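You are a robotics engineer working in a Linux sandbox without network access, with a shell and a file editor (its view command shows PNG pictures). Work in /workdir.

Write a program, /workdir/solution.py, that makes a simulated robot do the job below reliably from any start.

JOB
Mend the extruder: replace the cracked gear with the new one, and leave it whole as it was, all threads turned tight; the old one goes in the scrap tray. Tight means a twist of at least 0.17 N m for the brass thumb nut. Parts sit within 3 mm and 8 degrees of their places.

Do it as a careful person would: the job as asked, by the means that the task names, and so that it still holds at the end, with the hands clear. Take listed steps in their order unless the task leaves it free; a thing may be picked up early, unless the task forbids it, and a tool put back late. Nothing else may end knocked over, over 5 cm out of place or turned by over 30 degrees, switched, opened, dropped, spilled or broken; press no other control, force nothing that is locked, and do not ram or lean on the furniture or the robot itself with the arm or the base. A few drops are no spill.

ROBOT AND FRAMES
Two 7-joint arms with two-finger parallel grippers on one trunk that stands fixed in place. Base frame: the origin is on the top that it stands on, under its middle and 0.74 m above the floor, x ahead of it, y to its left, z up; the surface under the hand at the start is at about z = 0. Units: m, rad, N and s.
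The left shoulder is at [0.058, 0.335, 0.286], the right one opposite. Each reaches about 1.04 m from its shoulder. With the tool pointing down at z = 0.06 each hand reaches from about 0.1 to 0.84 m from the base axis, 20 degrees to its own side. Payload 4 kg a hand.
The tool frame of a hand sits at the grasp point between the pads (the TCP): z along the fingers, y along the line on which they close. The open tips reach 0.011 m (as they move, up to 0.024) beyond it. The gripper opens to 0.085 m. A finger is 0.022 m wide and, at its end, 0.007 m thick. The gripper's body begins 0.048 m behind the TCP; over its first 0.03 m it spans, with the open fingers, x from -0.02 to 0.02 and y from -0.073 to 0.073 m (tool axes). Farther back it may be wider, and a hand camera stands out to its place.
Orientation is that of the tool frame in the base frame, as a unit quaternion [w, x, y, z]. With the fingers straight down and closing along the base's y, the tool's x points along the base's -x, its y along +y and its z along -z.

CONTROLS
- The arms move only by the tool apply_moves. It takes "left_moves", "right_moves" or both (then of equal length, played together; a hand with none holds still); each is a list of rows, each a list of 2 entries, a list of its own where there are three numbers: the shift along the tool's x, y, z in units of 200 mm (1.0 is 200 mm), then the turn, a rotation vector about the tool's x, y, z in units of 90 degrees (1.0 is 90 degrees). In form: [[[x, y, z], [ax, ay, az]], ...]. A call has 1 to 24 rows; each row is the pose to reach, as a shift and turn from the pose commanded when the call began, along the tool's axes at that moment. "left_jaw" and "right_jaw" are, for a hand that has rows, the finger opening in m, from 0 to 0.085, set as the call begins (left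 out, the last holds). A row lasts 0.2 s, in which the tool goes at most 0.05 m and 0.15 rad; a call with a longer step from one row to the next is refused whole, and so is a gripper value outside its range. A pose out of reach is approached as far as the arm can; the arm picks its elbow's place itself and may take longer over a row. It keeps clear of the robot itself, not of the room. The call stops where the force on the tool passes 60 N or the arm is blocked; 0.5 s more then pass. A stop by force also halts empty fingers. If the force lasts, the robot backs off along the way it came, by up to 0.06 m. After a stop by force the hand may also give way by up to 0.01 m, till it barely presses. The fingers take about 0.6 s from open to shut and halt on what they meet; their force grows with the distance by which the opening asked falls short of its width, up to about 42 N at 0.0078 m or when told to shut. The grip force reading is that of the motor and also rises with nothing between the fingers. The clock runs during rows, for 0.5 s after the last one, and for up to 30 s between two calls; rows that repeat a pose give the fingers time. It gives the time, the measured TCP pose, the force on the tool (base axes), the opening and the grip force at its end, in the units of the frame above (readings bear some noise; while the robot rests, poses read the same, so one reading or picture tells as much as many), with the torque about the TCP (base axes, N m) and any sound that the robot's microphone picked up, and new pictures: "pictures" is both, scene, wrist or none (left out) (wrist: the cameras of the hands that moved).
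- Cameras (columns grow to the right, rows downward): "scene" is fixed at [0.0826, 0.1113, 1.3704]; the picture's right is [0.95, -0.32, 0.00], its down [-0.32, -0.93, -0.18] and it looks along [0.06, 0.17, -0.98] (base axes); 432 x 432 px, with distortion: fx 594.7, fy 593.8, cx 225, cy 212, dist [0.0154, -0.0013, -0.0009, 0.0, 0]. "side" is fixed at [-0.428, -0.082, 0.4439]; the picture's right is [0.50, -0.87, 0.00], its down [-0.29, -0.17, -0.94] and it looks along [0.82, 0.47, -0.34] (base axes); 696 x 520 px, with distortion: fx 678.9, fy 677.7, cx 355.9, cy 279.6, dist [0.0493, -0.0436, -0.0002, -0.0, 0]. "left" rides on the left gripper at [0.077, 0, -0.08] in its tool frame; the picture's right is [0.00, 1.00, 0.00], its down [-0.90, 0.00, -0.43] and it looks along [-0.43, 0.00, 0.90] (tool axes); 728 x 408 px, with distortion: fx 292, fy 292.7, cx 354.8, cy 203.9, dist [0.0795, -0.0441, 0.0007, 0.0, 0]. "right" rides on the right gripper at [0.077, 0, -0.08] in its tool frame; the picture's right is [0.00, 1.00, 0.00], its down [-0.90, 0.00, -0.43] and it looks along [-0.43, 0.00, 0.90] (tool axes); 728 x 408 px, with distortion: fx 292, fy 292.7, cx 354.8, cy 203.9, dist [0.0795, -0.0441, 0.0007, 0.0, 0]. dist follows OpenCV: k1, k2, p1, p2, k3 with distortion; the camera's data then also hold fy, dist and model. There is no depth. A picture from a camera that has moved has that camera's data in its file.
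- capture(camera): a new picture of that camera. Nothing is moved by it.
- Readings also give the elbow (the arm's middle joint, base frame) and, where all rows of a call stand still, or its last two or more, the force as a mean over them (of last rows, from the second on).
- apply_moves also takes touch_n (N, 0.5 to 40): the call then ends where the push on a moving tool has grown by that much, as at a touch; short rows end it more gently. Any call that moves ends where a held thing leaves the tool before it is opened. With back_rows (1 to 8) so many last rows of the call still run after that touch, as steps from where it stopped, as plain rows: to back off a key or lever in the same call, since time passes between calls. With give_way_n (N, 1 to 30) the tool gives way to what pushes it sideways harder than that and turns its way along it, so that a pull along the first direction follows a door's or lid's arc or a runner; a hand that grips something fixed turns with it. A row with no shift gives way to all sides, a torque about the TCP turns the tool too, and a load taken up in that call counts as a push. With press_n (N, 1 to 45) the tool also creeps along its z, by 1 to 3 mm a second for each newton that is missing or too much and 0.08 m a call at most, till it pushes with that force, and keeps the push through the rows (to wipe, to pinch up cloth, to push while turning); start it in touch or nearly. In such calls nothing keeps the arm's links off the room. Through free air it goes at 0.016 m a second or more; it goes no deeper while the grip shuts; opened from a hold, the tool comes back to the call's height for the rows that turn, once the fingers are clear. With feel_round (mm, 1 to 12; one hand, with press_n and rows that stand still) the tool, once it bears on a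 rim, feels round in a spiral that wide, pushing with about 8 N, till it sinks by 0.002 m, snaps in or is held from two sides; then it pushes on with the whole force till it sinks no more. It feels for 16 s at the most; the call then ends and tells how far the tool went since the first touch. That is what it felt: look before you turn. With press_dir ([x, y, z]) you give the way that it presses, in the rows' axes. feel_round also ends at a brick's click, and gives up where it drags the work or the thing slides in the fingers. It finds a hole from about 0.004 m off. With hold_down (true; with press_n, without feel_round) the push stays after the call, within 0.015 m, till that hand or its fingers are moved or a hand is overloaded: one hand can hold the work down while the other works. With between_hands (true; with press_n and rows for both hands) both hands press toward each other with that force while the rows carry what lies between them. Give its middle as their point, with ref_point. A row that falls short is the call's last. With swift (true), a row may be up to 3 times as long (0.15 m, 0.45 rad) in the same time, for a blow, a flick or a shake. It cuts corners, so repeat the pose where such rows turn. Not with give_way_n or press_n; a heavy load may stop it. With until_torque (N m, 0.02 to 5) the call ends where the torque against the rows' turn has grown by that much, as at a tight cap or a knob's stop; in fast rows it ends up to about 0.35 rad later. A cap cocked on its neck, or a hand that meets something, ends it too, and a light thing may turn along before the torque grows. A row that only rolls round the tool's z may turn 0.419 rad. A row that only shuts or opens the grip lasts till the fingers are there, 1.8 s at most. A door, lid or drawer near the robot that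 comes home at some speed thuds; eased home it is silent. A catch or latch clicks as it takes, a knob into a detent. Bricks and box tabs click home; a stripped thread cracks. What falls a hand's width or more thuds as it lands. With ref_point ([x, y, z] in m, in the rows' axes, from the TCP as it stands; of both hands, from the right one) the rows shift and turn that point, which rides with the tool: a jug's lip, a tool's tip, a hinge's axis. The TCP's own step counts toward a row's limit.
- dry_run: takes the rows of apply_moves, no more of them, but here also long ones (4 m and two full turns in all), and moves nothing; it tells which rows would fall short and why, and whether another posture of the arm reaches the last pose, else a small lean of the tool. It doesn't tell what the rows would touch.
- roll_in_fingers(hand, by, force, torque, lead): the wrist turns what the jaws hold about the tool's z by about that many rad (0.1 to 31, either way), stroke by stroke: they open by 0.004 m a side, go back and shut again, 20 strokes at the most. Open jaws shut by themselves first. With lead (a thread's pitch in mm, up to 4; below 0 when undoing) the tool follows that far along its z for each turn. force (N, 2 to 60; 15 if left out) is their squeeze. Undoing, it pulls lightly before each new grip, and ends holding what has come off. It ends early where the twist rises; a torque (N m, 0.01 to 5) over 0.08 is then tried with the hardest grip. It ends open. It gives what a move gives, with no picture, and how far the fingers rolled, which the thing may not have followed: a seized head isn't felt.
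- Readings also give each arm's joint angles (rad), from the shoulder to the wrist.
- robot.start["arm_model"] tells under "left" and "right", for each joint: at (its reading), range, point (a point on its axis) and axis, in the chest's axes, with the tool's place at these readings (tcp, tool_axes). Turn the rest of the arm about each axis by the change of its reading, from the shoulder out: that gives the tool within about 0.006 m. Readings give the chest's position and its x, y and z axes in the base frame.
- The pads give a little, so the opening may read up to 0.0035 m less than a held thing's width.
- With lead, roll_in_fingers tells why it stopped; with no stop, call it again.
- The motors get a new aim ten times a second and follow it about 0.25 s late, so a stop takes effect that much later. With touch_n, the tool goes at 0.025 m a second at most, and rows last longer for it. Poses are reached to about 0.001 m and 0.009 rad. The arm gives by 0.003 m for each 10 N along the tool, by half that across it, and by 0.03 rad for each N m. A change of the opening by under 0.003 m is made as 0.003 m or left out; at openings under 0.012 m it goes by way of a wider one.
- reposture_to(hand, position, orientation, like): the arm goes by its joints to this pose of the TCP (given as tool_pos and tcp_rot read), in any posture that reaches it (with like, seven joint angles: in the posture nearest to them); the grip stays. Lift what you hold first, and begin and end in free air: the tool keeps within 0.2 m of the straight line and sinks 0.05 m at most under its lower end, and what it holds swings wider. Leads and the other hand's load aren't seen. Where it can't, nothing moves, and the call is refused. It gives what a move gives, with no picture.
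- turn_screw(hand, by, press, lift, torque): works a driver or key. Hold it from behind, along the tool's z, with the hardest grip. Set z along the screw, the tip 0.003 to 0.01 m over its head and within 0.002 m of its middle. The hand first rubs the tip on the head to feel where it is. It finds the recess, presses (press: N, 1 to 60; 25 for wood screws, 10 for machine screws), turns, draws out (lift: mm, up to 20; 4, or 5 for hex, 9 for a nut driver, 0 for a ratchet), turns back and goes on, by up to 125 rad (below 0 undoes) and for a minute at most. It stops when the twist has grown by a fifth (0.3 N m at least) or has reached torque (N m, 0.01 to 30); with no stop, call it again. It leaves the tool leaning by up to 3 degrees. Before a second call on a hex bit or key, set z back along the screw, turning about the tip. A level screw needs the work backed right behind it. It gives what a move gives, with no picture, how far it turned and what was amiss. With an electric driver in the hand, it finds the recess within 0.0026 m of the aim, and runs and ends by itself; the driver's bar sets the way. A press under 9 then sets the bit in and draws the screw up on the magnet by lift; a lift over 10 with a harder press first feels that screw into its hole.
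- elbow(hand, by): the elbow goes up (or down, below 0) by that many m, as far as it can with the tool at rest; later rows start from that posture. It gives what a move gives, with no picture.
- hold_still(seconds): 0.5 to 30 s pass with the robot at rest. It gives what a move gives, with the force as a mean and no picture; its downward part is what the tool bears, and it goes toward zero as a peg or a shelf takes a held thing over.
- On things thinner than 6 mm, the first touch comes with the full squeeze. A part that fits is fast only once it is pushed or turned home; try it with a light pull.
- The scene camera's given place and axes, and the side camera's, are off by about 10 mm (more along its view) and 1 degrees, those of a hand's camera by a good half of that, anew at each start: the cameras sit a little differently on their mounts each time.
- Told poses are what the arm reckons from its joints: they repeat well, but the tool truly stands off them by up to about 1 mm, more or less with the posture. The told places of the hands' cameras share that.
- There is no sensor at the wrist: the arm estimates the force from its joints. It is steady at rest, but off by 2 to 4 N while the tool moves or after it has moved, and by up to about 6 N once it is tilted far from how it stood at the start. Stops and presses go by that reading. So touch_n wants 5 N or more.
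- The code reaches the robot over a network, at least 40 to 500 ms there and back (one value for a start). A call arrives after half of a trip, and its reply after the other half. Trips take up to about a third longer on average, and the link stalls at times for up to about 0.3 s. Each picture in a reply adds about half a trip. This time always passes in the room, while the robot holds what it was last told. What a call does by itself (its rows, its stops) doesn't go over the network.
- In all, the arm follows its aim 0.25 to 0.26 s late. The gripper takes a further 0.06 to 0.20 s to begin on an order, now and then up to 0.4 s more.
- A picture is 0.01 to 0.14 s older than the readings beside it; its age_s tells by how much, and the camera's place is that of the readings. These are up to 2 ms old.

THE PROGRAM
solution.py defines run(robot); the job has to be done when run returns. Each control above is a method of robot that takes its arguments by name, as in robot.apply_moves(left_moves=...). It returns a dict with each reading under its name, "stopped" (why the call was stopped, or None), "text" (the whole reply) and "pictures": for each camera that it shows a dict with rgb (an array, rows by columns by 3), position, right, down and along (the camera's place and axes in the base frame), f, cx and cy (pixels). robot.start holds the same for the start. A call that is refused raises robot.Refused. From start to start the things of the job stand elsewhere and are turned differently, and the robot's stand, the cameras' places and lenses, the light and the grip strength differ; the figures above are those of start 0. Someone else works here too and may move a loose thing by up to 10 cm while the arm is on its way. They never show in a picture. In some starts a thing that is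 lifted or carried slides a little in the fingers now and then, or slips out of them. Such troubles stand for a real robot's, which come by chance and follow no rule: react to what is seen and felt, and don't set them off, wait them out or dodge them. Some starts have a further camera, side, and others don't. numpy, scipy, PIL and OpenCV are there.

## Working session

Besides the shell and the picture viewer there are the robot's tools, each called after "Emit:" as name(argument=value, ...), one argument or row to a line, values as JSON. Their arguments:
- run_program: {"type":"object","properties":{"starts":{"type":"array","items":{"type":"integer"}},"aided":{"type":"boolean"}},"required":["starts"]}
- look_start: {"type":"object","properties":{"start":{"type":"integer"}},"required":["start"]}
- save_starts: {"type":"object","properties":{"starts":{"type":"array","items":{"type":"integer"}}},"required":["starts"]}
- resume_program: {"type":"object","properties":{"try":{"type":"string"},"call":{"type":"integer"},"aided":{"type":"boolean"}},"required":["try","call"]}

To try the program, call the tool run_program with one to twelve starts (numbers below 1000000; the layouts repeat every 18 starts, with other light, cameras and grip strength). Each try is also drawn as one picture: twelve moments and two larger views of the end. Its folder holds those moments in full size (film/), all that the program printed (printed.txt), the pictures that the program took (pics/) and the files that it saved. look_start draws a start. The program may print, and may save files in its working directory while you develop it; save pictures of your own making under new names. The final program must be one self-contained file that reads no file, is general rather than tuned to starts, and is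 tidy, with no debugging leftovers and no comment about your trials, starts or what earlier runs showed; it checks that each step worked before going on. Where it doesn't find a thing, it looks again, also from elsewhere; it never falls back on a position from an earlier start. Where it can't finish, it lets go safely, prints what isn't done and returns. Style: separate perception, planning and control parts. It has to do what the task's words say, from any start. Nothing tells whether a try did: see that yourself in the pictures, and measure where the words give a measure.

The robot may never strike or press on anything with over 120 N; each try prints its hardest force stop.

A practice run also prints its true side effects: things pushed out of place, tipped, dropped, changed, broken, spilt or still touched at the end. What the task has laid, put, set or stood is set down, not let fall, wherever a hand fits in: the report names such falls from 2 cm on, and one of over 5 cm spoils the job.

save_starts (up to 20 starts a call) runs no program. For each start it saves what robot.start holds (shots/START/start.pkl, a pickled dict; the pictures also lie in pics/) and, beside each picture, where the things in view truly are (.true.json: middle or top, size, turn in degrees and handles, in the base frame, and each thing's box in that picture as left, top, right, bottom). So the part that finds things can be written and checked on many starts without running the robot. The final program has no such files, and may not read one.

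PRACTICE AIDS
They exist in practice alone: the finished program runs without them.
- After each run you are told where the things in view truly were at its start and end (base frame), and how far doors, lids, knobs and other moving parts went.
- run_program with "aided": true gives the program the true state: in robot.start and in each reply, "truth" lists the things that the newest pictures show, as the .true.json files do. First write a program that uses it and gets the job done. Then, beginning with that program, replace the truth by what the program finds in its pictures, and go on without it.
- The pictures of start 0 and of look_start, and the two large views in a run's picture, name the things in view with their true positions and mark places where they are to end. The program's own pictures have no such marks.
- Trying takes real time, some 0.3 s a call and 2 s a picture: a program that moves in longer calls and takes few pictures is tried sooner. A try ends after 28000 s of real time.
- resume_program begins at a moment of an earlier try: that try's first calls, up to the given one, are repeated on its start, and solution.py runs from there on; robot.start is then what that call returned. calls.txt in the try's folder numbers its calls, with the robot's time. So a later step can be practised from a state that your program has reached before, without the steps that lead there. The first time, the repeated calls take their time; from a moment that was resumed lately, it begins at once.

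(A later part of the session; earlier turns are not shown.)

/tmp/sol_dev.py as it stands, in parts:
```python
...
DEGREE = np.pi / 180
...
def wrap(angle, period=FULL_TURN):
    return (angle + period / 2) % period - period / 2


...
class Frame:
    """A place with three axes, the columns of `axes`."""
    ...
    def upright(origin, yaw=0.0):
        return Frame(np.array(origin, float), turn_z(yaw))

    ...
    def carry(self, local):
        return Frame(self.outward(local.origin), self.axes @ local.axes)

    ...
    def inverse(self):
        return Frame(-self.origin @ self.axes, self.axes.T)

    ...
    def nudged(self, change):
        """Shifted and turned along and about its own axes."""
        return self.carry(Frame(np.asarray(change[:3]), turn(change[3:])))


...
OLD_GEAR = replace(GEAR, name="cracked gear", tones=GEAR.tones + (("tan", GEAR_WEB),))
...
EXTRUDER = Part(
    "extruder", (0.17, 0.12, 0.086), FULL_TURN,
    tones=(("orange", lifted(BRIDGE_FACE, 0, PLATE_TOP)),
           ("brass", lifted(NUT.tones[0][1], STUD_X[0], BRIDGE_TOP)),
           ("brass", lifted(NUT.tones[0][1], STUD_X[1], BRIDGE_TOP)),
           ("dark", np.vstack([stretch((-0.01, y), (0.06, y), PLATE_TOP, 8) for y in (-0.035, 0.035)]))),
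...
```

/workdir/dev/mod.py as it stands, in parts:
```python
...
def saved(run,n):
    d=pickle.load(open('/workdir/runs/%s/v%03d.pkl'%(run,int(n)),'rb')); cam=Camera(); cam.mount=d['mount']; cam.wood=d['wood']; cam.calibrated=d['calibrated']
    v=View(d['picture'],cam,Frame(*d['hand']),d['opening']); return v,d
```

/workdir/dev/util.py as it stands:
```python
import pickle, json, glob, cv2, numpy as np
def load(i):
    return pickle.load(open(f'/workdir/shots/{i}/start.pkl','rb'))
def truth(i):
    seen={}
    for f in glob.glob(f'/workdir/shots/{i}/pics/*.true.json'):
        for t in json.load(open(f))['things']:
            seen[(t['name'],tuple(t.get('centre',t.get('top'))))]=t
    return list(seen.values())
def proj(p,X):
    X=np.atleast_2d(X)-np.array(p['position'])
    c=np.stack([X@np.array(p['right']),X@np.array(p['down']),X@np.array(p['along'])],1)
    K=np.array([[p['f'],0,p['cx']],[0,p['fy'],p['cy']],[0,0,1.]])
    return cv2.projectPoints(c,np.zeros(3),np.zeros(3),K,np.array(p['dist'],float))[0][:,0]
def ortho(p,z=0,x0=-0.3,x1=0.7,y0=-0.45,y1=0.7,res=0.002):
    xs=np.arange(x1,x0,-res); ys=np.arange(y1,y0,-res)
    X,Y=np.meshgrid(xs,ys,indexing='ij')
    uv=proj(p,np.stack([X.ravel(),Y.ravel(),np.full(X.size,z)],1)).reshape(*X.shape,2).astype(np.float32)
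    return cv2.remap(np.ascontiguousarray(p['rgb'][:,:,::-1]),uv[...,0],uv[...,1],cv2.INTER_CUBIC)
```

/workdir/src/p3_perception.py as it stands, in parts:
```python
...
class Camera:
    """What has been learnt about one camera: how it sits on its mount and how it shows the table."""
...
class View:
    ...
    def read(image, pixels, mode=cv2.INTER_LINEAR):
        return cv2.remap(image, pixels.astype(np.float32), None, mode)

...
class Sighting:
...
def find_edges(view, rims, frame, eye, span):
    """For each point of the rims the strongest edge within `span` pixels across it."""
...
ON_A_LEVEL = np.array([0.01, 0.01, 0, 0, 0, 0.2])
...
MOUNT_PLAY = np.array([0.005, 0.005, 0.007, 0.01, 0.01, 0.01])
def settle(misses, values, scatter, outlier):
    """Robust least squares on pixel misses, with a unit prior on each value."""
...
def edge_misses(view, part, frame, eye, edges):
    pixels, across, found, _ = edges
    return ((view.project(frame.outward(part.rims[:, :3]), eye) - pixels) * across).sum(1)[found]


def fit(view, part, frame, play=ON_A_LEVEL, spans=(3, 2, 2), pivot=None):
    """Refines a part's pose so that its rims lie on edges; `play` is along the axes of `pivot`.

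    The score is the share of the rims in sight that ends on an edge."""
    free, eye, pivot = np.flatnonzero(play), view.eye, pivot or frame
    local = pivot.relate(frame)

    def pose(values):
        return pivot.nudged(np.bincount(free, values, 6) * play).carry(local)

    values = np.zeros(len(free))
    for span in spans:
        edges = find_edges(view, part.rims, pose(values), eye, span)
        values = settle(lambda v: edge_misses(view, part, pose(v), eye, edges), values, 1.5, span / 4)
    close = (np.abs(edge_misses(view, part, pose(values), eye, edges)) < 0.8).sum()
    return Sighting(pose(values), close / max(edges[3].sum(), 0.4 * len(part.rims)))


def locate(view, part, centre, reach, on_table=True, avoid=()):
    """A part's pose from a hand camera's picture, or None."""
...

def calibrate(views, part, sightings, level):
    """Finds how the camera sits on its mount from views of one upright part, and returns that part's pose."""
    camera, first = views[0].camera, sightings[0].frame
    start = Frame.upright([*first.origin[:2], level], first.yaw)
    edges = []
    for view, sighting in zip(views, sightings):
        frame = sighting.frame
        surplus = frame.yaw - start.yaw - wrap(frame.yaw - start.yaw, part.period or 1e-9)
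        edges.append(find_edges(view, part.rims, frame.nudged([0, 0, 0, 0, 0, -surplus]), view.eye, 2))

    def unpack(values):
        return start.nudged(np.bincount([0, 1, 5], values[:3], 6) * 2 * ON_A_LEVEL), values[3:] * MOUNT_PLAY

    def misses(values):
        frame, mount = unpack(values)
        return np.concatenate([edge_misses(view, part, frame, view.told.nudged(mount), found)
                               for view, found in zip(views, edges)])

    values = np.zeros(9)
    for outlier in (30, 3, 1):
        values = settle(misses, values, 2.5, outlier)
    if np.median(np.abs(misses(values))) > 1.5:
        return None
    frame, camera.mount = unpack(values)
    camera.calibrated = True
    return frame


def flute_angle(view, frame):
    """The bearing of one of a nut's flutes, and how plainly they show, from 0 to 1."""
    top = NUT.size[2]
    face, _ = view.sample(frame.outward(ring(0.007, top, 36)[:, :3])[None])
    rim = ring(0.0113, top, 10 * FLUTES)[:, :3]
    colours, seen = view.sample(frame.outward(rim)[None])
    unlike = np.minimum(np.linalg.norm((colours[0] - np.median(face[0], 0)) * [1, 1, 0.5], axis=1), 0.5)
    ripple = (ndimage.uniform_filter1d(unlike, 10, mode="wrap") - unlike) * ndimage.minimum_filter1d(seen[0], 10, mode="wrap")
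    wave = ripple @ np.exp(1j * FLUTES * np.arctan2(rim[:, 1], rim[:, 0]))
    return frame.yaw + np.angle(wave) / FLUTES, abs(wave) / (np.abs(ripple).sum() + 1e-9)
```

```bash
cd /workdir && cat dev/t10.py dev/lg.py; ls runs; python dev/lg.py 017_start2 0 60 | cut -c1-220
```

```text
from mod import *
from scipy.optimize import least_squares
np.set_printoptions(precision=2,suppress=True,linewidth=200)
run=sys.argv[1]; ns=[int(a) for a in sys.argv[2:]]
V=[saved(run,n) for n in ns]; cam=Camera(); cam.wood=V[0][1]['wood']
t=[t for t in V[0][1]['truth'] if 'bridge' in t['name']][0]; F=Frame.upright([*t['centre'][:2],0],t['yaw']*DEGREE)
views=[v for v,d in V]
for v in views: v.camera=cam
print(V[0][1]['picture'].keys(), views[0].focus, views[0].middle, views[0].distortion)
ims=[]
for v in views:
    r=search(v,EXTRUDER,F.origin,0.035); fr=face_bridge(v,r.frame,BRIDGE_TOP); f=fit(v,EXTRUDER,fr,IN_THE_AIR,(10,6,3,2))
    print('%.2f %.2f'%(r.score,f.score),(r.frame.origin-F.origin)*1000,wrap(fr.yaw-F.yaw)/DEGREE,(f.frame.origin-F.origin)*1000,'tilt',f.frame.tilt/DEGREE)
    u=v.project(F.outward([0,0,.07])).astype(int); x0=int(np.clip(u[0]-150,0,728-300)); y0=int(np.clip(u[1]-100,0,408-200))
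    ims.append(draw(v,[(EXTRUDER,f.frame)],2.4,(x0,y0,x0+300,y0+200))[:478,:718])
sheet(ims,2)
# lg.py RUN [from_call [to_call]] : compact log; 'q' as last arg = only notable lines
import sys,re
args=[a for a in sys.argv[1:] if a!='q']; quiet='q' in sys.argv
run=args[0]; lo=int(args[1]) if len(args)>1 else 0; hi=int(args[2]) if len(args)>2 else 1e9
n=0; winds=0; out=[]
for l in open('/workdir/runs/%s/printed.txt'%run):
    l=l.rstrip(); m=re.match(r'#(\d+)',l)
    if m: n=int(m.group(1))
    if not lo<=n<=hi: continue
    if len(args)==1 and m and 'STOP' not in l and re.search(r' (un)?wind<',l): winds+=' wind<' in l; continue
    if 'capture' in l or l.startswith('Done'): continue
    l=re.sub(r"\{'(left|right)_jaw': ([\d.]+)\}",r'j\2',l); l=re.sub(r' +',' ',l); l=l.replace("{'touch_n': 6} ",'').replace('(true tilt 0)','')
    if quiet:
        if m and not re.search(r'dry|press|feel|mesh|STOP(?! row \d+( \(left hand\))?: touch)|sound|heard',l): continue
        if re.match(r' search (?!scrap)',l) and 'reach 0.7' not in l: continue
        l=re.sub(r'\[[-\d. ]*\] (?=ERR|$)','',l)
        if not m and not l.startswith('==='): l='(%d)'%n+l
    if winds and (not quiet or l.startswith('===')): print('   ... %d winds'%winds); winds=0
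    print(l[:200])
002_start2
003_start0
004_start0
005_start0
006_start0
007_start0
008_start0
009_start0
010_start0
011_start0
012_start0
013_start0
014_start0
015_start0
016_start0
017_start2
017_start5
=== step 0 begins after call 0
#1 t0.8 l go<survey n1 p[0.4051 0.5845 0.34 ] y-180.0 l0.1 o0.0851 g0 F[-1.2, 0.1, -0.1] q7 -2.40
#2 t1.6 r go<survey n1 p[0.3751 0.0239 0.3721] y-179.9 l0.0 o0.0851 g0 F[0.0, 0.0, 0.0] q7 2.30
 search extruder reach 0.7 score 0.65 [0.0876 0.1448 0. ] ERR [-20.4 -16.2 0. ] yaw -1.9 
#5 t5.8 l go<retire<ready n11 p[0.0606 0.8104 0.3396] y180.0 l0.1 o0.0851 g0 F[-1.8, 0.6, 1.0] q7 -1.35
#8 t8.3 r go<travel<travel_to_any n8 p[0.1023 0.1436 0.3396] y176.7 l0.1 o0.0851 g0 F[0.4, -1.1, 1.4] q7 1.56
 search extruder reach 0.1 score 0.49 [0.1043 0.1614 0. ]
 locate extruder 0.50 [ 0.1075 0.1624 -0.0068] ERR [-0.2 1.6 -6.8] yaw -0.4 
 search extruder reach 0.06 score 0.67 [0.0867 0.1447 0. ] ERR [-21.3 -16.3 0. ] yaw -1.9 
 search extruder reach 0.06 score 0.68 [0.0867 0.1447 0. ] ERR [-21.3 -16.3 0. ] yaw -1.9 
 search extruder reach 0.06 score 0.72 [0.0867 0.1437 0. ] ERR [-21.3 -17.3 0. ] yaw -1.9 
#12 t11.6 r go<travel<travel_to_any n7 p[0.1618 0.1715 0.2153] y-170.7 l0.0 o0.0851 g0 F[0.3, -0.3, 1.1] q7 1.87
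 search extruder reach 0.035 score 0.34 [0.1096 0.1686 0. ]
 locate extruder 0.49 [ 0.1088 0.1666 -0.01 ] ERR [ 1.4 5.4 -10. ] yaw -0.2 
#15 t13.0 r go<travel<travel_to_any n2 p[0.1625 0.157 0.1472] y174.5 l-0.2 o0.0851 g0 F[1.7, -1.7, 0.6] q7 1.64
 search extruder reach 0.035 score 0.25 [0.1096 0.1666 0. ]
 locate extruder NONE
#18 t15.5 r go<travel<travel_to_any n8 p[0.1595 0.1694 0.1455] y114.3 l-0.3 o0.0851 g0 F[1.3, -1.0, -0.4] q7 0.73
 search extruder reach 0.035 score 0.23 [0.1116 0.1624 0. ]
 locate extruder 0.52 [ 0.1131 0.1617 -0.0137] ERR [ 5.1 -0.5 -13.7] yaw -0.2 
#21 t18.3 r go<travel<travel_to_any n8 p[0.1077 0.163 0.1766] y54.6 l10.4 o0.0851 g0 F[0.8, -2.0, 0.8] q7 -0.23
 search extruder reach 0.035 score 0.27 [0.1116 0.1603 0. ]
 locate extruder 0.50 [ 0.1092 0.159 -0.0098] ERR [ 1.3 -3.6 -9.8] yaw -0.7 
#24 t22.1 r go<travel<travel_to_any n14 p[0.1298 0.2077 0.1448] y-20.4 l-0.2 o0.0851 g0 F[0.5, -1.4, -0.6] q7 -1.36
 search extruder reach 0.035 score 0.29 [0.1137 0.1603 0. ]
 locate extruder NONE
 calibrate 3 [ -2.4 0.4 -12.7 -12.6 -7.4 4.8] [0.1084 0.1619 0. ] 92.31108609092124 ERR [0.4 0.9 0. ] yaw -0.7 
 search extruder reach 0.06 score 0.68 [0.1084 0.164 0. ] ERR [0.4 3. 0. ] yaw -1.9 
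 search extruder reach 0.06 score 0.69 [0.1084 0.163 0. ] ERR [0.4 2. 0. ] yaw -1.9 
 search extruder reach 0.06 score 0.72 [0.1084 0.1619 0. ] ERR [0.4 0.9 0. ] yaw -0.2 
 search new gear reach 0.7 score 0.78 [ 0.2175 -0.0504 0. ] ERR [ 0.5 -4.4 0. ] yaw -1.0 
 search scrap tray reach 0.7 score 1.00 [ 0.1033 -0.1886 0. ] ERR [-3.7 -6.6 0. ] yaw -7.1 
=== step 1 begins after call 25
#27 t27.8 r go<travel<find_stroke n12 j0.035 p[0.1127 0.1129 0.1319] y67.3 l19.7 o0.0355 g0 F[0.3, -0.4, 1.2] q7 0.01
 stroke lean 20 from 15 to 119
#32 t30.1 r descend<take_nut_off n7 p[0.1137 0.1117 0.1017] y67.3 l19.9 o0.0355 g0 F[1.0, -1.3, 2.0] q7 0.01
#33 t32.7 r unwind<take_nut_off n10 j0.035 p[0.1175 0.1073 0.1017] y15.4 l20.0 o0.0355 g0 F[0.7, -2.9, 1.2] q7 -0.50
#34 t36.5 r wind<take_nut_off n16 j0.0 p[0.1071 0.1114 0.102 ] y119.6 l20.1 o0.0237 g35 F[0.0, -3.4, 1.4] q7 0.54
#35 t40.5 r unwind<take_nut_off n16 j0.035 p[0.1168 0.1077 0.1024] y15.5 l19.9 o0.0347 g0 F[0.6, -1.1, 1.7] q7 -0.50
#36 t44.3 r wind<take_nut_off n16 j0.0 p[0.107 0.1115 0.1029] y119.5 l20.1 o0.0243 g35 F[-0.2, -4.6, 4.3] q7 0.55
#37 t48.7 r unwind<take_nut_off n16 j0.035 p[0.118 0.1076 0.1018] y15.1 l20.0 o0.0352 g0 F[-0.1, -1.9, -0.1] q7 -0.49
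#38 t52.5 r wind<take_nut_off n16 j0.0 p[0.1067 0.1117 0.1022] y119.4 l20.1 o0.0237 g35 F[3.4, -3.0, 2.8] q7 0.54
#39 t56.5 r unwind<take_nut_off n16 j0.035 p[0.1166 0.1081 0.1025] y15.1 l20.0 o0.0347 g0 F[0.9, -1.1, 0.5] q7 -0.50
#40 t60.5 r wind<take_nut_off n16 j0.0 p[0.1075 0.1105 0.1024] y119.5 l20.1 o0.0243 g35 F[2.2, -4.5, 1.0] q7 0.55
#41 t64.6 r unwind<take_nut_off n16 j0.035 p[0.1164 0.1075 0.1024] y15.5 l20.1 o0.0352 g0 F[-0.2, -1.5, 0.5] q7 -0.49
#42 t68.4 r wind<take_nut_off n16 j0.0 p[0.1074 0.1111 0.1026] y119.6 l20.1 o0.0237 g35 F[0.6, -4.7, 0.5] q7 0.54
#43 t73.0 r unwind<take_nut_off n16 j0.035 p[0.1175 0.1087 0.1031] y15.4 l19.8 o0.0347 g0 F[-0.1, -1.3, 1.6] q7 -0.50
#44 t76.8 r wind<take_nut_off n16 j0.0 p[0.1073 0.111 0.1033] y119.6 l20.0 o0.0243 g35 F[1.0, 0.0, 2.3] q7 0.53
#45 t80.8 r unwind<take_nut_off n16 j0.035 p[0.1166 0.1068 0.1033] y15.6 l20.0 o0.0352 g0 F[0.9, -2.8, -0.1] q7 -0.50
#46 t84.6 r wind<take_nut_off n16 j0.0 p[0.1071 0.1114 0.1036] y119.4 l20.4 o0.0240 g36 F[0.6, -3.8, 1.7] q7 0.54
#47 t88.6 r unwind<take_nut_off n16 j0.035 p[0.1167 0.108 0.1033] y15.3 l20.2 o0.0347 g0 F[0.9, -0.9, -0.1] q7 -0.50
#48 t92.4 r wind<take_nut_off n16 j0.0 p[0.1072 0.1111 0.1035] y119.4 l20.1 o0.0243 g35 F[-1.0, -3.2, 1.9] q7 0.54
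#49 t96.4 r unwind<take_nut_off n16 j0.035 p[0.117 0.1075 0.1034] y15.2 l20.0 o0.0352 g0 F[0.3, -1.9, 0.0] q7 -0.50
#50 t100.3 r wind<take_nut_off n16 j0.0 p[0.1068 0.1116 0.1035] y119.6 l20.1 o0.0240 g35 F[-1.6, -1.7, 1.6] q7 0.54
#51 t104.3 r unwind<take_nut_off n16 j0.035 p[0.1174 0.1076 0.1039] y15.3 l19.9 o0.0347 g0 F[0.7, -1.9, 0.8] q7 -0.50
#52 t108.1 r wind<take_nut_off n16 j0.0 p[0.107 0.1113 0.104 ] y119.8 l20.2 o0.0240 g35 F[3.4, -4.1, 2.1] q7 0.53
#53 t112.2 r unwind<take_nut_off n16 j0.035 p[0.1171 0.1086 0.1043] y15.2 l20.0 o0.0347 g0 F[1.9, -1.9, 0.6] q7 -0.50
#54 t116.4 r wind<take_nut_off n18 j0.0 p[0.1071 0.1109 0.1041] y119.8 l20.0 o0.0240 g35 F[3.1, -1.2, -8.0] q7 0.54
#55 t120.2 r unwind<take_nut_off n16 j0.035 p[0.1172 0.1073 0.1039] y15.5 l20.0 o0.0352 g0 F[0.5, -1.5, 0.4] q7 -0.50
#56 t124.4 r wind<take_nut_off n18 j0.0 p[0.1074 0.1107 0.1046] y119.7 l19.9 o0.0240 g35 F[2.5, -0.9, -7.4] q7 0.53
#57 t128.1 r unwind<take_nut_off n16 j0.035 p[0.1168 0.108 0.104 ] y15.3 l20.1 o0.0347 g0 F[-0.5, -0.2, 0.7] q7 -0.50
#58 t132.3 r wind<take_nut_off n18 j0.0 p[0.107 0.1112 0.1043] y119.8 l20.0 o0.0243 g35 F[0.7, 0.8, -7.7] q7 0.54
#59 t136.1 r unwind<take_nut_off n16 j0.035 p[0.1167 0.1082 0.1047] y15.4 l19.9 o0.0352 g0 F[-0.1, -1.1, -0.2] q7 -0.51
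#60 t140.3 r wind<take_nut_off n18 j0.0 p[0.1071 0.1112 0.1052] y119.7 l20.0 o0.0237 g35 F[0.5, 2.5, -7.4] q7 0.53
```

```bash
cd /workdir && python - <<'EOF'
import re
p='src/p3_perception.py'; s=open(p).read()
a=s.index('def calibrate('); b=s.index('def flute_angle')
s=s[:a]+'''class Calibration:
    """Finds how a hand's camera sits on its mount from views of one part that stands on the table."""

    def __init__(self, camera, part):
        self.camera, self.part = camera, part
        self.views, self.edges = [], {}
        self.frame = None

    def add(self, view, sighting):
        """Takes in a view, with the part's pose as it alone shows it, if it does."""
        self.views.append(view)
        if sighting:
            frame = sighting.frame
            self.frame = self.frame or Frame.upright(frame.origin * [1, 1, 0], frame.yaw)
            surplus = frame.yaw - self.frame.yaw - wrap(frame.yaw - self.frame.yaw, self.part.period or 1e-9)
            self.edges[view] = find_edges(view, self.part.rims, frame.nudged([0, 0, 0, 0, 0, -surplus]), view.eye, 2)
            self.adjust((30, 3, 1))

    def adjust(self, outliers):
        start = self.frame

        def unpack(values):
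            return start.nudged(np.bincount([0, 1, 5], values[:3], 6) * 2 * ON_A_LEVEL), values[3:] * MOUNT_PLAY

        def misses(values):
            frame, mount = unpack(values)
            return np.concatenate([edge_misses(view, self.part, frame, view.told.nudged(mount), edges)
                                   for view, edges in self.edges.items()])

        values = np.r_[0, 0, 0, self.camera.mount / MOUNT_PLAY]
        for outlier in outliers:
            values = settle(misses, values, 2.5, outlier)
        self.frame, self.camera.mount = unpack(values)

    def finish(self):
        """Fits all views together, and returns whether they agree; if not, what was learnt is dropped."""
        if self.frame is not None:
            for span in (4, 3, 2, 2):
                self.edges = {view: find_edges(view, self.part.rims, self.frame, view.eye, span) for view in self.views}
                self.adjust([span / 3])
        agreeing = [share_on_edges(view, self.part, self.frame, edges, 1.2) > 0.4 for view, edges in self.edges.items()]
        self.camera.calibrated = sum(agreeing) >= max(3, len(self.views) - 2)
        if not self.camera.calibrated:
            self.camera.mount = np.zeros(6)
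        return self.camera.calibrated


'''+s[b:]
s=s.replace('''def fit(view, part, frame, play''','''def share_on_edges(view, part, frame, edges, within):
    """The share of the rims in sight that lies within so many pixels of an edge."""
    close = np.abs(edge_misses(view, part, frame, view.eye, edges)) < within
    return close.sum() / max(edges[3].sum(), 0.4 * len(part.rims))


def fit(view, part, frame, play''')
s=s.replace('''    """Refines a part's pose so that its rims lie on edges; `play` is along the axes of `pivot`.

    The score is the share of the rims in sight that ends on an edge."""''','''    """Refines a part's pose so that its rims lie on edges; `play` is along the axes of `pivot`."""''')
s=s.replace('''    close = (np.abs(edge_misses(view, part, pose(values), eye, edges)) < 0.8).sum()
    return Sighting(pose(values), close / max(edges[3].sum(), 0.4 * len(part.rims)))''','''    return Sighting(pose(values), share_on_edges(view, part, pose(values), edges, 0.8))''')
open(p,'w').write(s)
EOF
cat > dev/t11.py <<'EOF'
from mod import *
np.set_printoptions(precision=1,suppress=True,linewidth=200)
SETS=[('017_start2',[9,13,16,19,22,25],EXTRUDER),('017_start5',[9,13,16,19,22,25],EXTRUDER),('015_start0',[9,13,16,19,22,25],EXTRUDER),('015_start0',[148,151,154,157,160,163],OLD_GEAR)]
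rng=np.random.default_rng(0)
def true_frame(T,part):
    if part is EXTRUDER:
        ts=[t for t in T if 'bridge' in t['name'] or 'nut' in t['name']]; b=[t for t in T if 'bridge' in t['name']][0]
        return Frame.upright([*np.mean([t['centre'][:2] for t in ts],0),0],b['yaw']*DEGREE)
    t=[t for t in T if t['name']=='cracked gear'][0]; return Frame.upright([*t['centre'][:2],0],t['yaw']*DEGREE)
def go(run,ns,part,extra=None,verbose=True):
    V=[saved(run,n) for n in ns]; cam=Camera(); cam.wood=V[0][1]['wood']
    F=true_frame(V[0][1]['truth'],part); cal=Calibration(cam,part); at=F.origin+np.r_[rng.normal(0,.008,2),0]; sc=[]
    for k,(v,d) in enumerate(V):
        v.camera=cam
        if extra is not None: v.told=v.told.carry(Frame.upright([0,0,0]).nudged(extra).inverse())
        s=locate(v,part,at,0.1 if k==0 else 0.035); cal.add(v,s); sc.append(s.score if s else 0)
        if cal.frame: at=cal.frame.origin
        if verbose: print('  ',k,'%.2f'%sc[-1],cam.mount*1000,(at-F.origin)*1000)
    ok=cal.finish()
    print(run,ok,np.array(sc)*100,cam.mount*1000,'ERR',(cal.frame.origin-F.origin)[:2]*1000 if cal.frame else None,'yaw %.1f'%(wrap(cal.frame.yaw-F.yaw,part.period)/DEGREE) if cal.frame else '',np.array([share_on_edges(v,part,cal.frame,e,1.2) for v,e in cal.edges.items()])*100)
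    return cal,V
if __name__=='__main__':
    for run,ns,part in SETS:
        t=time.time(); cal,V=go(run,ns,part); print('%.1fs'%(time.time()-t)); m=cal.camera.mount.copy()
        for k in range(int(sys.argv[1])):
            want=rng.normal(0,1,6)*MOUNT_PLAY*1.3
            extra=want-m; print('   want',want*1000,end=' '); go(run,ns,part,extra,False)
EOF
python dev/t11.py 0
```

```text
   0 0.52 [-0.   1.2 -4.9 -0.9  0.4  0.2] [-1.4  1.6  0. ]
   1 0.67 [  0.9   2.3 -14.7  -1.4   3.    0.2] [-2.3  5.   0. ]
   2 0.62 [ -3.4   1.7 -15.2  -8.1   3.2  -0.6] [-0.8  0.9  0. ]
   3 0.52 [ -4.3   2.1 -15.1  -7.3   2.1   1.8] [-0.4 -0.   0. ]
   4 0.60 [ -4.3   2.1 -15.1  -7.3   2.3   1.5] [-0.4 -0.1  0. ]
   5 0.68 [ -4.1   2.2 -15.2  -7.6   1.9   1.7] [-0.3  0.   0. ]
017_start2 True [51.8 67.3 62.5 52.  59.5 67.9] [ -3.7   2.3 -15.3  -6.8   0.1   1.5] ERR [-0.3  0.1] yaw -0.2 [62.5 68.5 64.3 54.1 62.5 73.2]
1.0s
   0 0.73 [ 0.  -0.1  0.5 -0.3 -0.2 -0.1] [6.9 7.3 0. ]
   1 0.70 [ -1.4  -5.5  -2.6   1.6 -11.1  -4.3] [0.8 1.1 0. ]
   2 0.64 [ -1.5  -5.6  -2.8   1.6 -10.9  -4.3] [0.7 1.  0. ]
   3 0.65 [-2.  -6.5 -3.4  1.5 -9.7 -3.9] [-0.4  1.   0. ]
   4 0.74 [-2.  -6.5 -3.4  1.5 -9.6 -3.9] [-0.4  1.   0. ]
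   5 0.58 [-2.  -6.4 -3.4  2.  -9.8 -3.7] [-0.4  0.9  0. ]
017_start5 True [73.2 70.2 64.3 64.9 74.4 58.2] [-2.1 -6.3 -3.4  2.2 -9.7 -3.5] ERR [-0.4  0.9] yaw 0.6 [76.2 73.2 66.1 64.3 78.  67.3]
0.8s
   0 0.66 [-0.  -1.4  5.7  0.7  0.4  0.2] [-4.4 -4.2  0. ]
   1 0.72 [ 0.1 -2.1  6.5 -1.5  5.2  2.8] [-3.6 -2.2  0. ]
   2 0.65 [ 0.3 -2.3  6.1 -2.2  2.   5.4] [-3.9 -2.6  0. ]
   3 0.67 [ 3.1  0.9  7.8 -2.1  2.3  6.7] [-0.  -0.1  0. ]
   4 0.66 [ 3.1  0.9  7.8 -2.   2.5  6.2] [-0.  -0.1  0. ]
   5 0.68 [ 3.1  0.9  7.9 -2.   2.7  5.6] [-0.  -0.1  0. ]
015_start0 True [66.1 72.  64.5 67.1 66.1 68.5] [ 3.   0.8  7.9 -2.3  3.   4.8] ERR [-0.  -0.1] yaw 0.2 [71.4 69.  71.6 67.1 73.2 75. ]
0.8s
   0 0.80 [-0.  -0.8  2.1  2.2  0.8  0.6] [2.5 9.9 0. ]
   1 0.81 [ 2.8  5.8  7.1 -0.9  5.4  0.7] [-0.6  0.8  0. ]
   2 0.79 [ 3.   5.2  7.4 -3.6  5.8  0.7] [-0.3  0.8  0. ]
   3 0.80 [ 3.4  5.5  6.7 -3.8  4.8  3.8] [-0.   0.4  0. ]
   4 0.86 [ 3.7  5.3  6.5 -4.5  4.3  6.1] [0.1 0.4 0. ]
   5 0.76 [ 3.9  5.2  6.8 -5.   3.9  4.4] [0.3 0.4 0. ]
015_start0 True [79.5 81.1 79.3 80.3 86.1 76.2] [ 4.   5.2  6.6 -4.9  3.6  3.7] ERR [0.3 0.4] yaw 0.3 [76.2 78.7 70.2 73.  82.  74.6]
0.8s
```

```bash
cd /workdir && python dev/t11.py 14 | grep -v '^   [0-9] ' | cut -c1-230
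```

```text
017_start2 True [51.8 67.3 62.5 52.  59.5 67.9] [ -3.7   2.3 -15.3  -6.8   0.1   1.5] ERR [-0.3  0.1] yaw -0.2 [62.5 68.5 64.3 54.1 62.5 73.2]
1.0s
   want [ 4.2  0.7 -4.9  4.7 17.  12.3] 017_start2 True [53.6 64.9 64.3  0.  62.5 64.9] [ 4.1  0.6 -4.9  3.2 16.3  9.9] ERR [-0.3 -0. ] yaw -0.1 [57.1 64.3 68.5 59.5 59.5 67.3]
   want [ -4.1   0.3 -21.2  -2.8 -16.2  -9.5] 017_start2 True [48.8 62.5 59.5  0.  58.3 64.3] [ -4.2   0.3 -21.   -2.7 -14.9  -5.9] ERR [-0.4  0.2] yaw -0.4 [64.9 69.  68.5 56.5 61.9 66.1]
   want [ 2.7  6.8 -1.2 17.8 -8.6  4.6] 017_start2 True [51.8 63.7 64.3  0.  58.9 66.1] [ 2.4  6.6 -1.2 15.  -6.4  2.8] ERR [-0.3 -0. ] yaw -0.1 [68.5 66.7 61.9 54.7 63.1 66.1]
   want [ -4.8  -6.   -4.2   2.9 -13.1  -2.7] 017_start2 True [53.  64.9 59.5  0.  58.9 67.3] [ -5.   -5.9  -4.2   2.6 -11.7  -2.4] ERR [-0.4  0.1] yaw -0.2 [61.9 71.4 63.7 55.4 66.1 67.9]
   want [ 1.4  2.3 -5.9 -1.7 10.2 19.4] 017_start2 True [53.6 62.5 65.5 51.  63.7 65.5] [ 1.3  2.2 -6.  -2.8 10.4 13.9] ERR [-0.3 -0.1] yaw 0.1 [61.9 62.5 70.2 56.8 56.5 66.7]
   want [ 8.7  5.1  2.4 -4.1 19.  25.5] 017_start2 True [56.  63.1 58.9  0.  60.1 65.5] [ 8.5  5.   2.3 -5.  19.3 17.7] ERR [-0.3 -0.2] yaw 0.2 [64.9 66.7 64.9 52.  61.3 66.7]
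   want [  2.3  -7.9  -0.    8.5 -16.7   5.1] 017_start2 True [49.4 68.5 62.5  0.  56.5 63.7] [  1.9  -7.8  -0.1   7.6 -13.5   2.7] ERR [-0.4 -0. ] yaw -0.0 [63.1 66.7 67.3 57.4 60.7 67.3]
   want [ -7.7  -4.3  -4.  -15.2  22.6  -6.4] 017_start2 True [53.6 64.9 58.3 55.1 63.7 66.7] [ -7.3  -4.2  -3.8 -13.9  18.8  -1.8] ERR [-0.4  0.2] yaw -0.6 [62.5 66.7 62.5 54.1 60.1 68.5]
   want [ 10.3   8.6   5.8 -28.6   0.7   8.9] 017_start2 True [56.  64.9 61.3 45.3 61.9 59.5] [ 10.    8.4   5.6 -27.6   2.3   6.8] ERR [-0.4 -0. ] yaw -0.1 [63.1 66.1 64.3 53.4 63.1 64.3]
   want [11.8 -8.6 -6.  12.2  0.6 26. ] 017_start2 True [54.2 62.5 66.7  0.  61.3 64.9] [11.4 -8.5 -6.1 10.6  3.8 16.3] ERR [-0.2 -0.3] yaw 0.4 [61.9 66.7 61.9 50.7 64.9 64.9]
   want [ -2.5  -7.1 -11.6   8.2   7.6  16.8] 017_start2 True [45.2 68.5 63.7  0.  62.5 66.7] [ -2.5  -7.  -11.7   7.1   7.7  11.6] ERR [-0.3 -0.1] yaw 0.1 [61.3 65.5 67.9 51.4 62.5 67.9]
   want [-1.9 10.2 -3.9 -9.6  3.2 13.4] 017_start2 True [47.6 63.7 61.3 52.4 58.3 66.1] [ -1.9  10.1  -4.  -10.1   3.6   9.8] ERR [-0.3 -0.1] yaw -0.0 [63.1 64.9 67.3 53.4 63.7 67.3]
   want [ -8.7  -9.1   4.6  12.9  -2.1 -14. ] 017_start2 True [54.2 58.9 61.3  0.  62.5 62.5] [-8.6 -9.   4.6 12.1 -3.  -9.1] ERR [-0.4  0.2] yaw -0.5 [66.1 73.2 67.3 60.5 60.1 68.5]
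   want [ -4.6   4.  -20.5   5.   -7.6   1.4] 017_start2 True [46.4 63.1 61.3  0.  58.3 60.7] [ -4.8   4.  -20.4   4.1  -6.4   1.2] ERR [-0.3  0.1] yaw -0.2 [64.9 69.  66.1 58.8 62.5 66.1]
017_start5 True [72.  73.2 66.7 63.7 74.4 68.4] [-2.  -6.3 -3.4  2.1 -9.9 -3.6] ERR [-0.4  0.9] yaw 0.5 [73.8 79.2 63.7 66.1 82.1 63.5]
0.8s
   want [ 9.2  4.7  7.7 15.1 10.2 11. ] 017_start5 True [64.9 70.8 66.7 66.1 76.8 60.8] [ 8.9  4.5  7.5 13.7 13.1  2.9] ERR [-0.4  0.8] yaw 1.0 [73.8 76.2 68.5 73.8 83.3 64.8]
   want [ -0.9  -5.  -12.9   3.4  -7.4 -13.4] 017_start5 True [70.8 70.8 66.7 68.5 75.6 62.7] [ -0.4  -5.  -12.9   3.6 -10.8  -4.7] ERR [-0.5  1. ] yaw -0.0 [69.6 75.6 68.5 66.1 83.3 62.3]
   want [ 2.3  8.6 -0.1 13.5 18.2 15. ] 017_start5 True [66.1 69.6 64.9 64.3 76.8 63.9] [ 2.2  8.3 -0.3 12.  19.9  7.6] ERR [-0.4  0.8] yaw 1.0 [75.  77.4 71.4 72.  82.7 62.9]
   want [ 2.2  2.8  3.4  5.   4.2 -4.7] 017_start5 True [71.4 67.9 64.3 67.3 74.4 62. ] [ 2.6  2.6  3.2  4.3  1.6 -0.4] ERR [-0.5  0.9] yaw 0.3 [73.8 76.2 66.1 69.  80.4 66. ]
   want [ -5.2   7.   -2.6   1.1 -11.   -6.6] 017_start5 True [71.4 69.  64.9 68.5 73.2 63.3] [ -5.1   6.9  -2.7   0.4 -11.8  -4.1] ERR [-0.4  0.9] yaw 0.4 [73.2 75.  67.3 65.5 80.4 62.9]
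   want [  2.   -0.7 -10.8 -31.2   6.7  -3.9] 017_start5 True [72.6 73.8 64.9 65.5 75.6 65.2] [  2.4  -0.4 -10.6 -28.8   3.4   2.1] ERR [-0.5  0.9] yaw 0.2 [77.4 75.6 61.9 67.9 81.  69.2]
   want [ 11.8  -0.3   0.8 -19.3  21.4  11.9] 017_start5 True [70.2 69.  65.5 64.9 74.4 65.8] [ 11.8  -0.2   1.  -18.1  21.8   7.3] ERR [-0.4  0.8] yaw 0.8 [76.2 75.  69.  69.6 86.3 69.2]
   want [  6.    2.4   5.6  -2.  -19.2  13.4] 017_start5 True [74.4 66.1 64.3 68.5 77.4 62. ] [  4.7   2.3   5.6  -2.4 -10.4  -5.3] ERR [-0.3  0.8] yaw 1.7 [77.4 76.2 65.5 67.3 83.3 66. ]
   want [-1.3 -6.8  5.6 -2.6 -5.7  6.8] 017_start5 True [69.  69.6 62.5 65.5 75.6 64.6] [-1.7 -6.7  5.6 -2.3 -3.  -0.2] ERR [-0.4  0.8] yaw 1.0 [79.2 78.6 66.1 67.9 82.7 67.3]
   want [  2.3  -3.1 -17.7 -17.   14.1  -0.7] 017_start5 True [73.2 69.  64.9 66.7 75.6 62.7] [  2.8  -2.9 -17.5 -15.4  10.9   4.8] ERR [-0.5  0.9] yaw 0.2 [81.  75.6 67.3 63.1 80.4 69.2]
   want [-8.3 -3.8 -4.3  7.6 -8.6 -8. ] 017_start5 True [72.  69.6 68.5 71.4 78.  62.7] [ -8.   -3.9  -4.4   7.1 -11.   -3. ] ERR [-0.5  0.9] yaw 0.2 [72.  75.  65.5 67.3 81.5 61.6]
   want [  5.2  -3.1   1.5 -16.8  -6.1  17.9] 017_start5 True [70.2 70.8 63.1 66.7 72.6 62.7] [  4.2  -3.1   1.6 -16.1   1.    0.7] ERR [-0.3  0.7] yaw 1.6 [75.6 75.  67.3 70.2 83.3 64.2]
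   want [-5.1  3.8 -1.8  7.4 -0.1 -7.3] 017_start5 True [73.2 69.  63.7 64.9 74.4 66.5] [-4.7  3.7 -1.9  7.  -3.2 -0.5] ERR [-0.5  0.9] yaw 0.1 [71.4 75.6 61.3 66.1 86.3 62.9]
   want [ -0.5 -13.1  -5.9   8.8  -6.5  17.7] 017_start5 True [71.4 64.3 67.9 66.1 77.4 65.8] [ -1.4 -13.2  -6.    8.2   0.5   0.8] ERR [-0.3  0.8] yaw 1.6 [79.8 75.6 63.7 67.3 82.7 64.8]
015_start0 True [66.7 74.4 67.7 69.9 68.5 68.5] [ 3.1  0.8  7.9 -2.3  3.1  4.2] ERR [-0.  -0.1] yaw 0.3 [71.4 70.2 69.7 71.2 73.2 73.2]
0.8s
   want [ -4.5  -9.6  11.   20.7 -16.3 -15.4] 015_start0 True [65.5 72.  72.3 65.8 70.8 68.5] [ -4.9 -10.   10.9  19.2 -16.5  -8.9] ERR [ 0. -0.] yaw -0.1 [66.7 70.8 69.7 65.8 70.8 63.1]
   want [-20.2  -7.4  11.8  -4.5  11.1  -6.4] 015_start0 True [66.7 72.6 67.1 69.2 69.6 66.7] [-19.9  -7.4  11.7  -4.3   9.1  -2.8] ERR [-0.  -0.1] yaw 0.0 [67.3 76.2 65.8 71.9 75.  70.2]
   want [ -2.5  16.6  -3.  -15.9   2.6  -0.5] 015_start0 True [69.  73.2 67.7 65.8 69.6 64.3] [ -2.5  16.7  -3.  -15.9   2.2   1.4] ERR [-0.  -0.1] yaw 0.1 [73.2 70.8 69.  67.8 73.2 73.2]
   want [  5.2   5.5  -6.1   2.1 -10.8  30.5] 015_start0 True [67.3 75.6 74.2 69.2 69.  63.1] [ 5.   5.8 -6.   3.2 -8.4 21.6] ERR [-0.1 -0.3] yaw 0.9 [75.6 67.3 75.5 61.6 73.8 69. ]
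   want [-6.9 -2.2 -0.1 10.  -7.9 -2.4] 015_start0 True [63.7 76.8 68.4 62.3 70.2 73.8] [-7.1 -2.5 -0.1  9.  -8.   0.1] ERR [-0.  -0.1] yaw 0.1 [72.6 68.5 67.7 69.2 69.6 71.4]
   want [ 17.9   6.8  -7.1 -17.4 -12.7  -0.3] 015_start0 True [69.  74.4 63.9 63.7 67.9 66.7] [ 17.5   7.   -7.1 -16.9 -11.3   0.5] ERR [-0.  -0.1] yaw 0.3 [75.6 69.6 78.1 69.9 74.4 70.2]
   want [-8.4  9.2  4.1 -4.9 -2.9 -6.9] 015_start0 True [63.7 74.4 70.3 62.3 67.3 64.3] [-8.4  9.2  4.1 -5.3 -3.6 -3.5] ERR [-0.  -0.1] yaw 0.1 [73.2 72.6 67.1 71.2 80.4 69. ]
   want [ -7.   -6.5  -5.8   9.5 -15.2 -18.6] 015_start0 True [68.5 69.6 67.7 61.6 67.9 64.3] [ -7.3  -6.9  -5.8   8.2 -15.7 -11.7] ERR [ 0. -0.] yaw -0.1 [66.7 74.4 71.6 71.2 72.  71.4]
   want [ -6.2   3.7  -2.7   3.9 -16.4  10.8] 015_start0 True [72.6 76.2 69.7 65.8 67.9 69. ] [ -6.5   3.7  -2.6   4.  -15.1   7.9] ERR [-0.1 -0.2] yaw 0.5 [74.4 65.5 75.5 64.4 78.  64.9]
   want [  3.6 -24.5   2.4  -0.3  -1.9  -8.2] 015_start0 True [66.1 73.8 69.  67.8 71.4 63.7] [  3.5 -24.4   2.3   0.4  -2.   -5.1] ERR [-0.  -0.1] yaw 0.1 [71.4 73.8 69.7 75.3 74.4 69. ]
   want [ -1.7  -3.   11.2 -14.4  13.4   2.3] 015_start0 True [66.1 68.5 68.4 71.2 72.  70.2] [ -1.5  -2.7  11.1 -13.5  12.6   3.3] ERR [-0.  -0.1] yaw 0.2 [63.1 78.  72.9 67.1 75.6 69. ]
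   want [ -6.    4.4   3.2  -7.2 -14.3   3.9] 015_start0 True [65.5 72.6 69.7 70.5 68.5 69.6] [ -6.2   4.5   3.2  -6.9 -13.6   3.5] ERR [-0.  -0.1] yaw 0.3 [70.2 72.  73.5 68.5 73.8 67.3]
   want [  2.7  -2.4   0.6  -3.8   3.8 -19.6] 015_start0 True [67.9 73.8 70.3 67.1 66.1 63.1] [  2.6  -2.7   0.5  -4.6   2.6 -11.5] ERR [ 0. -0.] yaw -0.2 [75.  78.  68.4 67.8 76.8 66.7]
   want [  2.3  -2.2   2.9 -13.9  15.5 -22.1] 015_start0 True [69.  76.2 67.7 67.1 65.5 66.7] [  2.5  -2.2   2.8 -14.   13.2 -12.7] ERR [ 0. -0.] yaw -0.3 [68.5 78.  71.  67.8 74.4 67.9]
015_start0 True [81.1 82.8 76.  81.1 85.2 69.7] [ 3.9  5.2  6.7 -4.8  4.2  3.6] ERR [0.3 0.4] yaw 0.3 [75.4 79.5 78.5 73.8 86.1 76.2]
0.9s
   want [-1.6 -9.3 -1.7 -0.3 22.   8.1] 015_start0 True [81.1 76.2 72.7 81.1 86.1 77. ] [-0.4 -8.8 -1.9  2.6 15.3  9.5] ERR [0.2 0.4] yaw 0.2 [74.6 74.6 72.7 75.4 87.7 76.2]
   want [-2.6 -5.7 13.4 -0.6 -4.8  2.8] 015_start0 True [78.7 81.1 81.  82.  89.3 76.2] [-2.7 -5.7 13.3 -0.4 -4.   2.6] ERR [0.3 0.3] yaw 0.4 [75.4 84.4 71.9 78.7 83.6 78.7]
   want [ -8.9  13.    8.6  -4.9 -10.6 -12.6] 015_start0 True [77.9 83.6 78.5 80.3 86.9 75.4] [ -9.1  12.7   8.5  -6.  -10.   -8.3] ERR [0.3 0.4] yaw 0.3 [81.1 80.3 80.2 79.5 79.5 76.2]
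   want [-5.   5.3  3.3 -5.1  9.5 17.8] 015_start0 True [82.8 80.3 76.9 78.7 86.9 74.6] [-4.5  5.2  3.1 -6.1  6.9 14.7] ERR [0.3 0.3] yaw 0.5 [77.9 75.4 73.6 78.7 81.1 72.1]
   want [  6.1   4.7   2.1  15.1 -14.1 -19.2] 015_start0 True [80.3 82.  79.3 82.  88.5 73.8] [  5.2   3.5   2.    9.5  -9.6 -13.7] ERR [0.3 0.4] yaw 0.3 [74.6 82.8 75.2 74.6 75.4 77. ]
   want [ -5.2  -3.2  -8.9  -8.1 -13.1   4.8] 015_start0 True [78.7 83.6 77.7 83.6 87.7 74.6] [-5.9 -2.7 -8.3 -5.3 -9.6  3.8] ERR [0.4 0.4] yaw 0.5 [75.4 81.1 81.8 75.4 86.1 78.7]
   want [ -1.3  -3.8   4.8   1.2  20.7 -14.2] 015_start0 True [78.7 79.5 78.5 76.2 85.2 74.6] [ 0.1 -3.6  4.4  2.9 12.6 -7.1] ERR [0.1 0.4] yaw -0.2 [83.6 77.  75.2 77.9 84.4 77. ]
   want [ -2.3   3.8 -13.1  27.5 -17.4  12. ] 015_start0 True [76.2 81.1 80.2 82.8 86.9 73. ] [ -3.5   1.8 -12.8  17.6 -10.6   5.9] ERR [0.5 0.2] yaw 0.9 [70.5 75.4 75.2 72.1 86.9 78.7]
   want [ -2.5   1.    0.5  14.3  -4.2 -38.6] 015_start0 True [82.  82.  79.3 80.3 82.8 75.4] [ -2.2  -0.    0.3  10.   -6.5 -25.1] ERR [0.  0.4] yaw -0.4 [73.8 82.  76.2 76.2 70.5 69.7]
   want [ -2.9   5.    9.2  -1.9 -19.4  18. ] 015_start0 True [80.3 83.6 78.5 84.4 88.5 74.6] [ -4.1   4.6   9.4  -4.3 -12.9  11.2] ERR [0.5 0.3] yaw 0.8 [70.5 81.1 82.6 75.4 73.8 78.7]
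   want [ 13.7  -2.3 -10.3  -2.   14.  -12.2] 015_start0 True [77.  81.1 81.8 82.8 86.9 69.7] [ 14.1  -1.8 -10.2   1.2  11.6  -6.2] ERR [0.2 0.5] yaw 0.0 [77.9 73.  76.  78.7 85.2 77. ]
   want [  6.2   3.5  -1.4  14.  -19.5  17.6] 015_start0 True [81.1 82.  79.3 81.1 84.4 73.8] [  4.6   2.4  -1.1   7.9 -10.5   9.9] ERR [0.6 0.2] yaw 1.0 [71.3 88.5 76.  80.3 82.8 80.3]
   want [ 4.9  6.9  7.  26.  14.  16.7] 015_start0 True [77.9 80.3 78.5 86.1 88.5 75.4] [ 5.4  4.9  6.  14.6 11.9 11.9] ERR [0.3 0.1] yaw 0.7 [74.6 77.9 72.7 76.2 77.  73. ]
   want [ 3.7 -0.1  2.7  5.5 11.  -1.3] 015_start0 True [77.9 83.6 79.3 75.4 85.2 73.8] [ 4.1 -0.4  2.6  4.1  8.4  0.8] ERR [0.2 0.4] yaw 0.2 [73.  77.  75.2 75.4 89.3 72.1]
```

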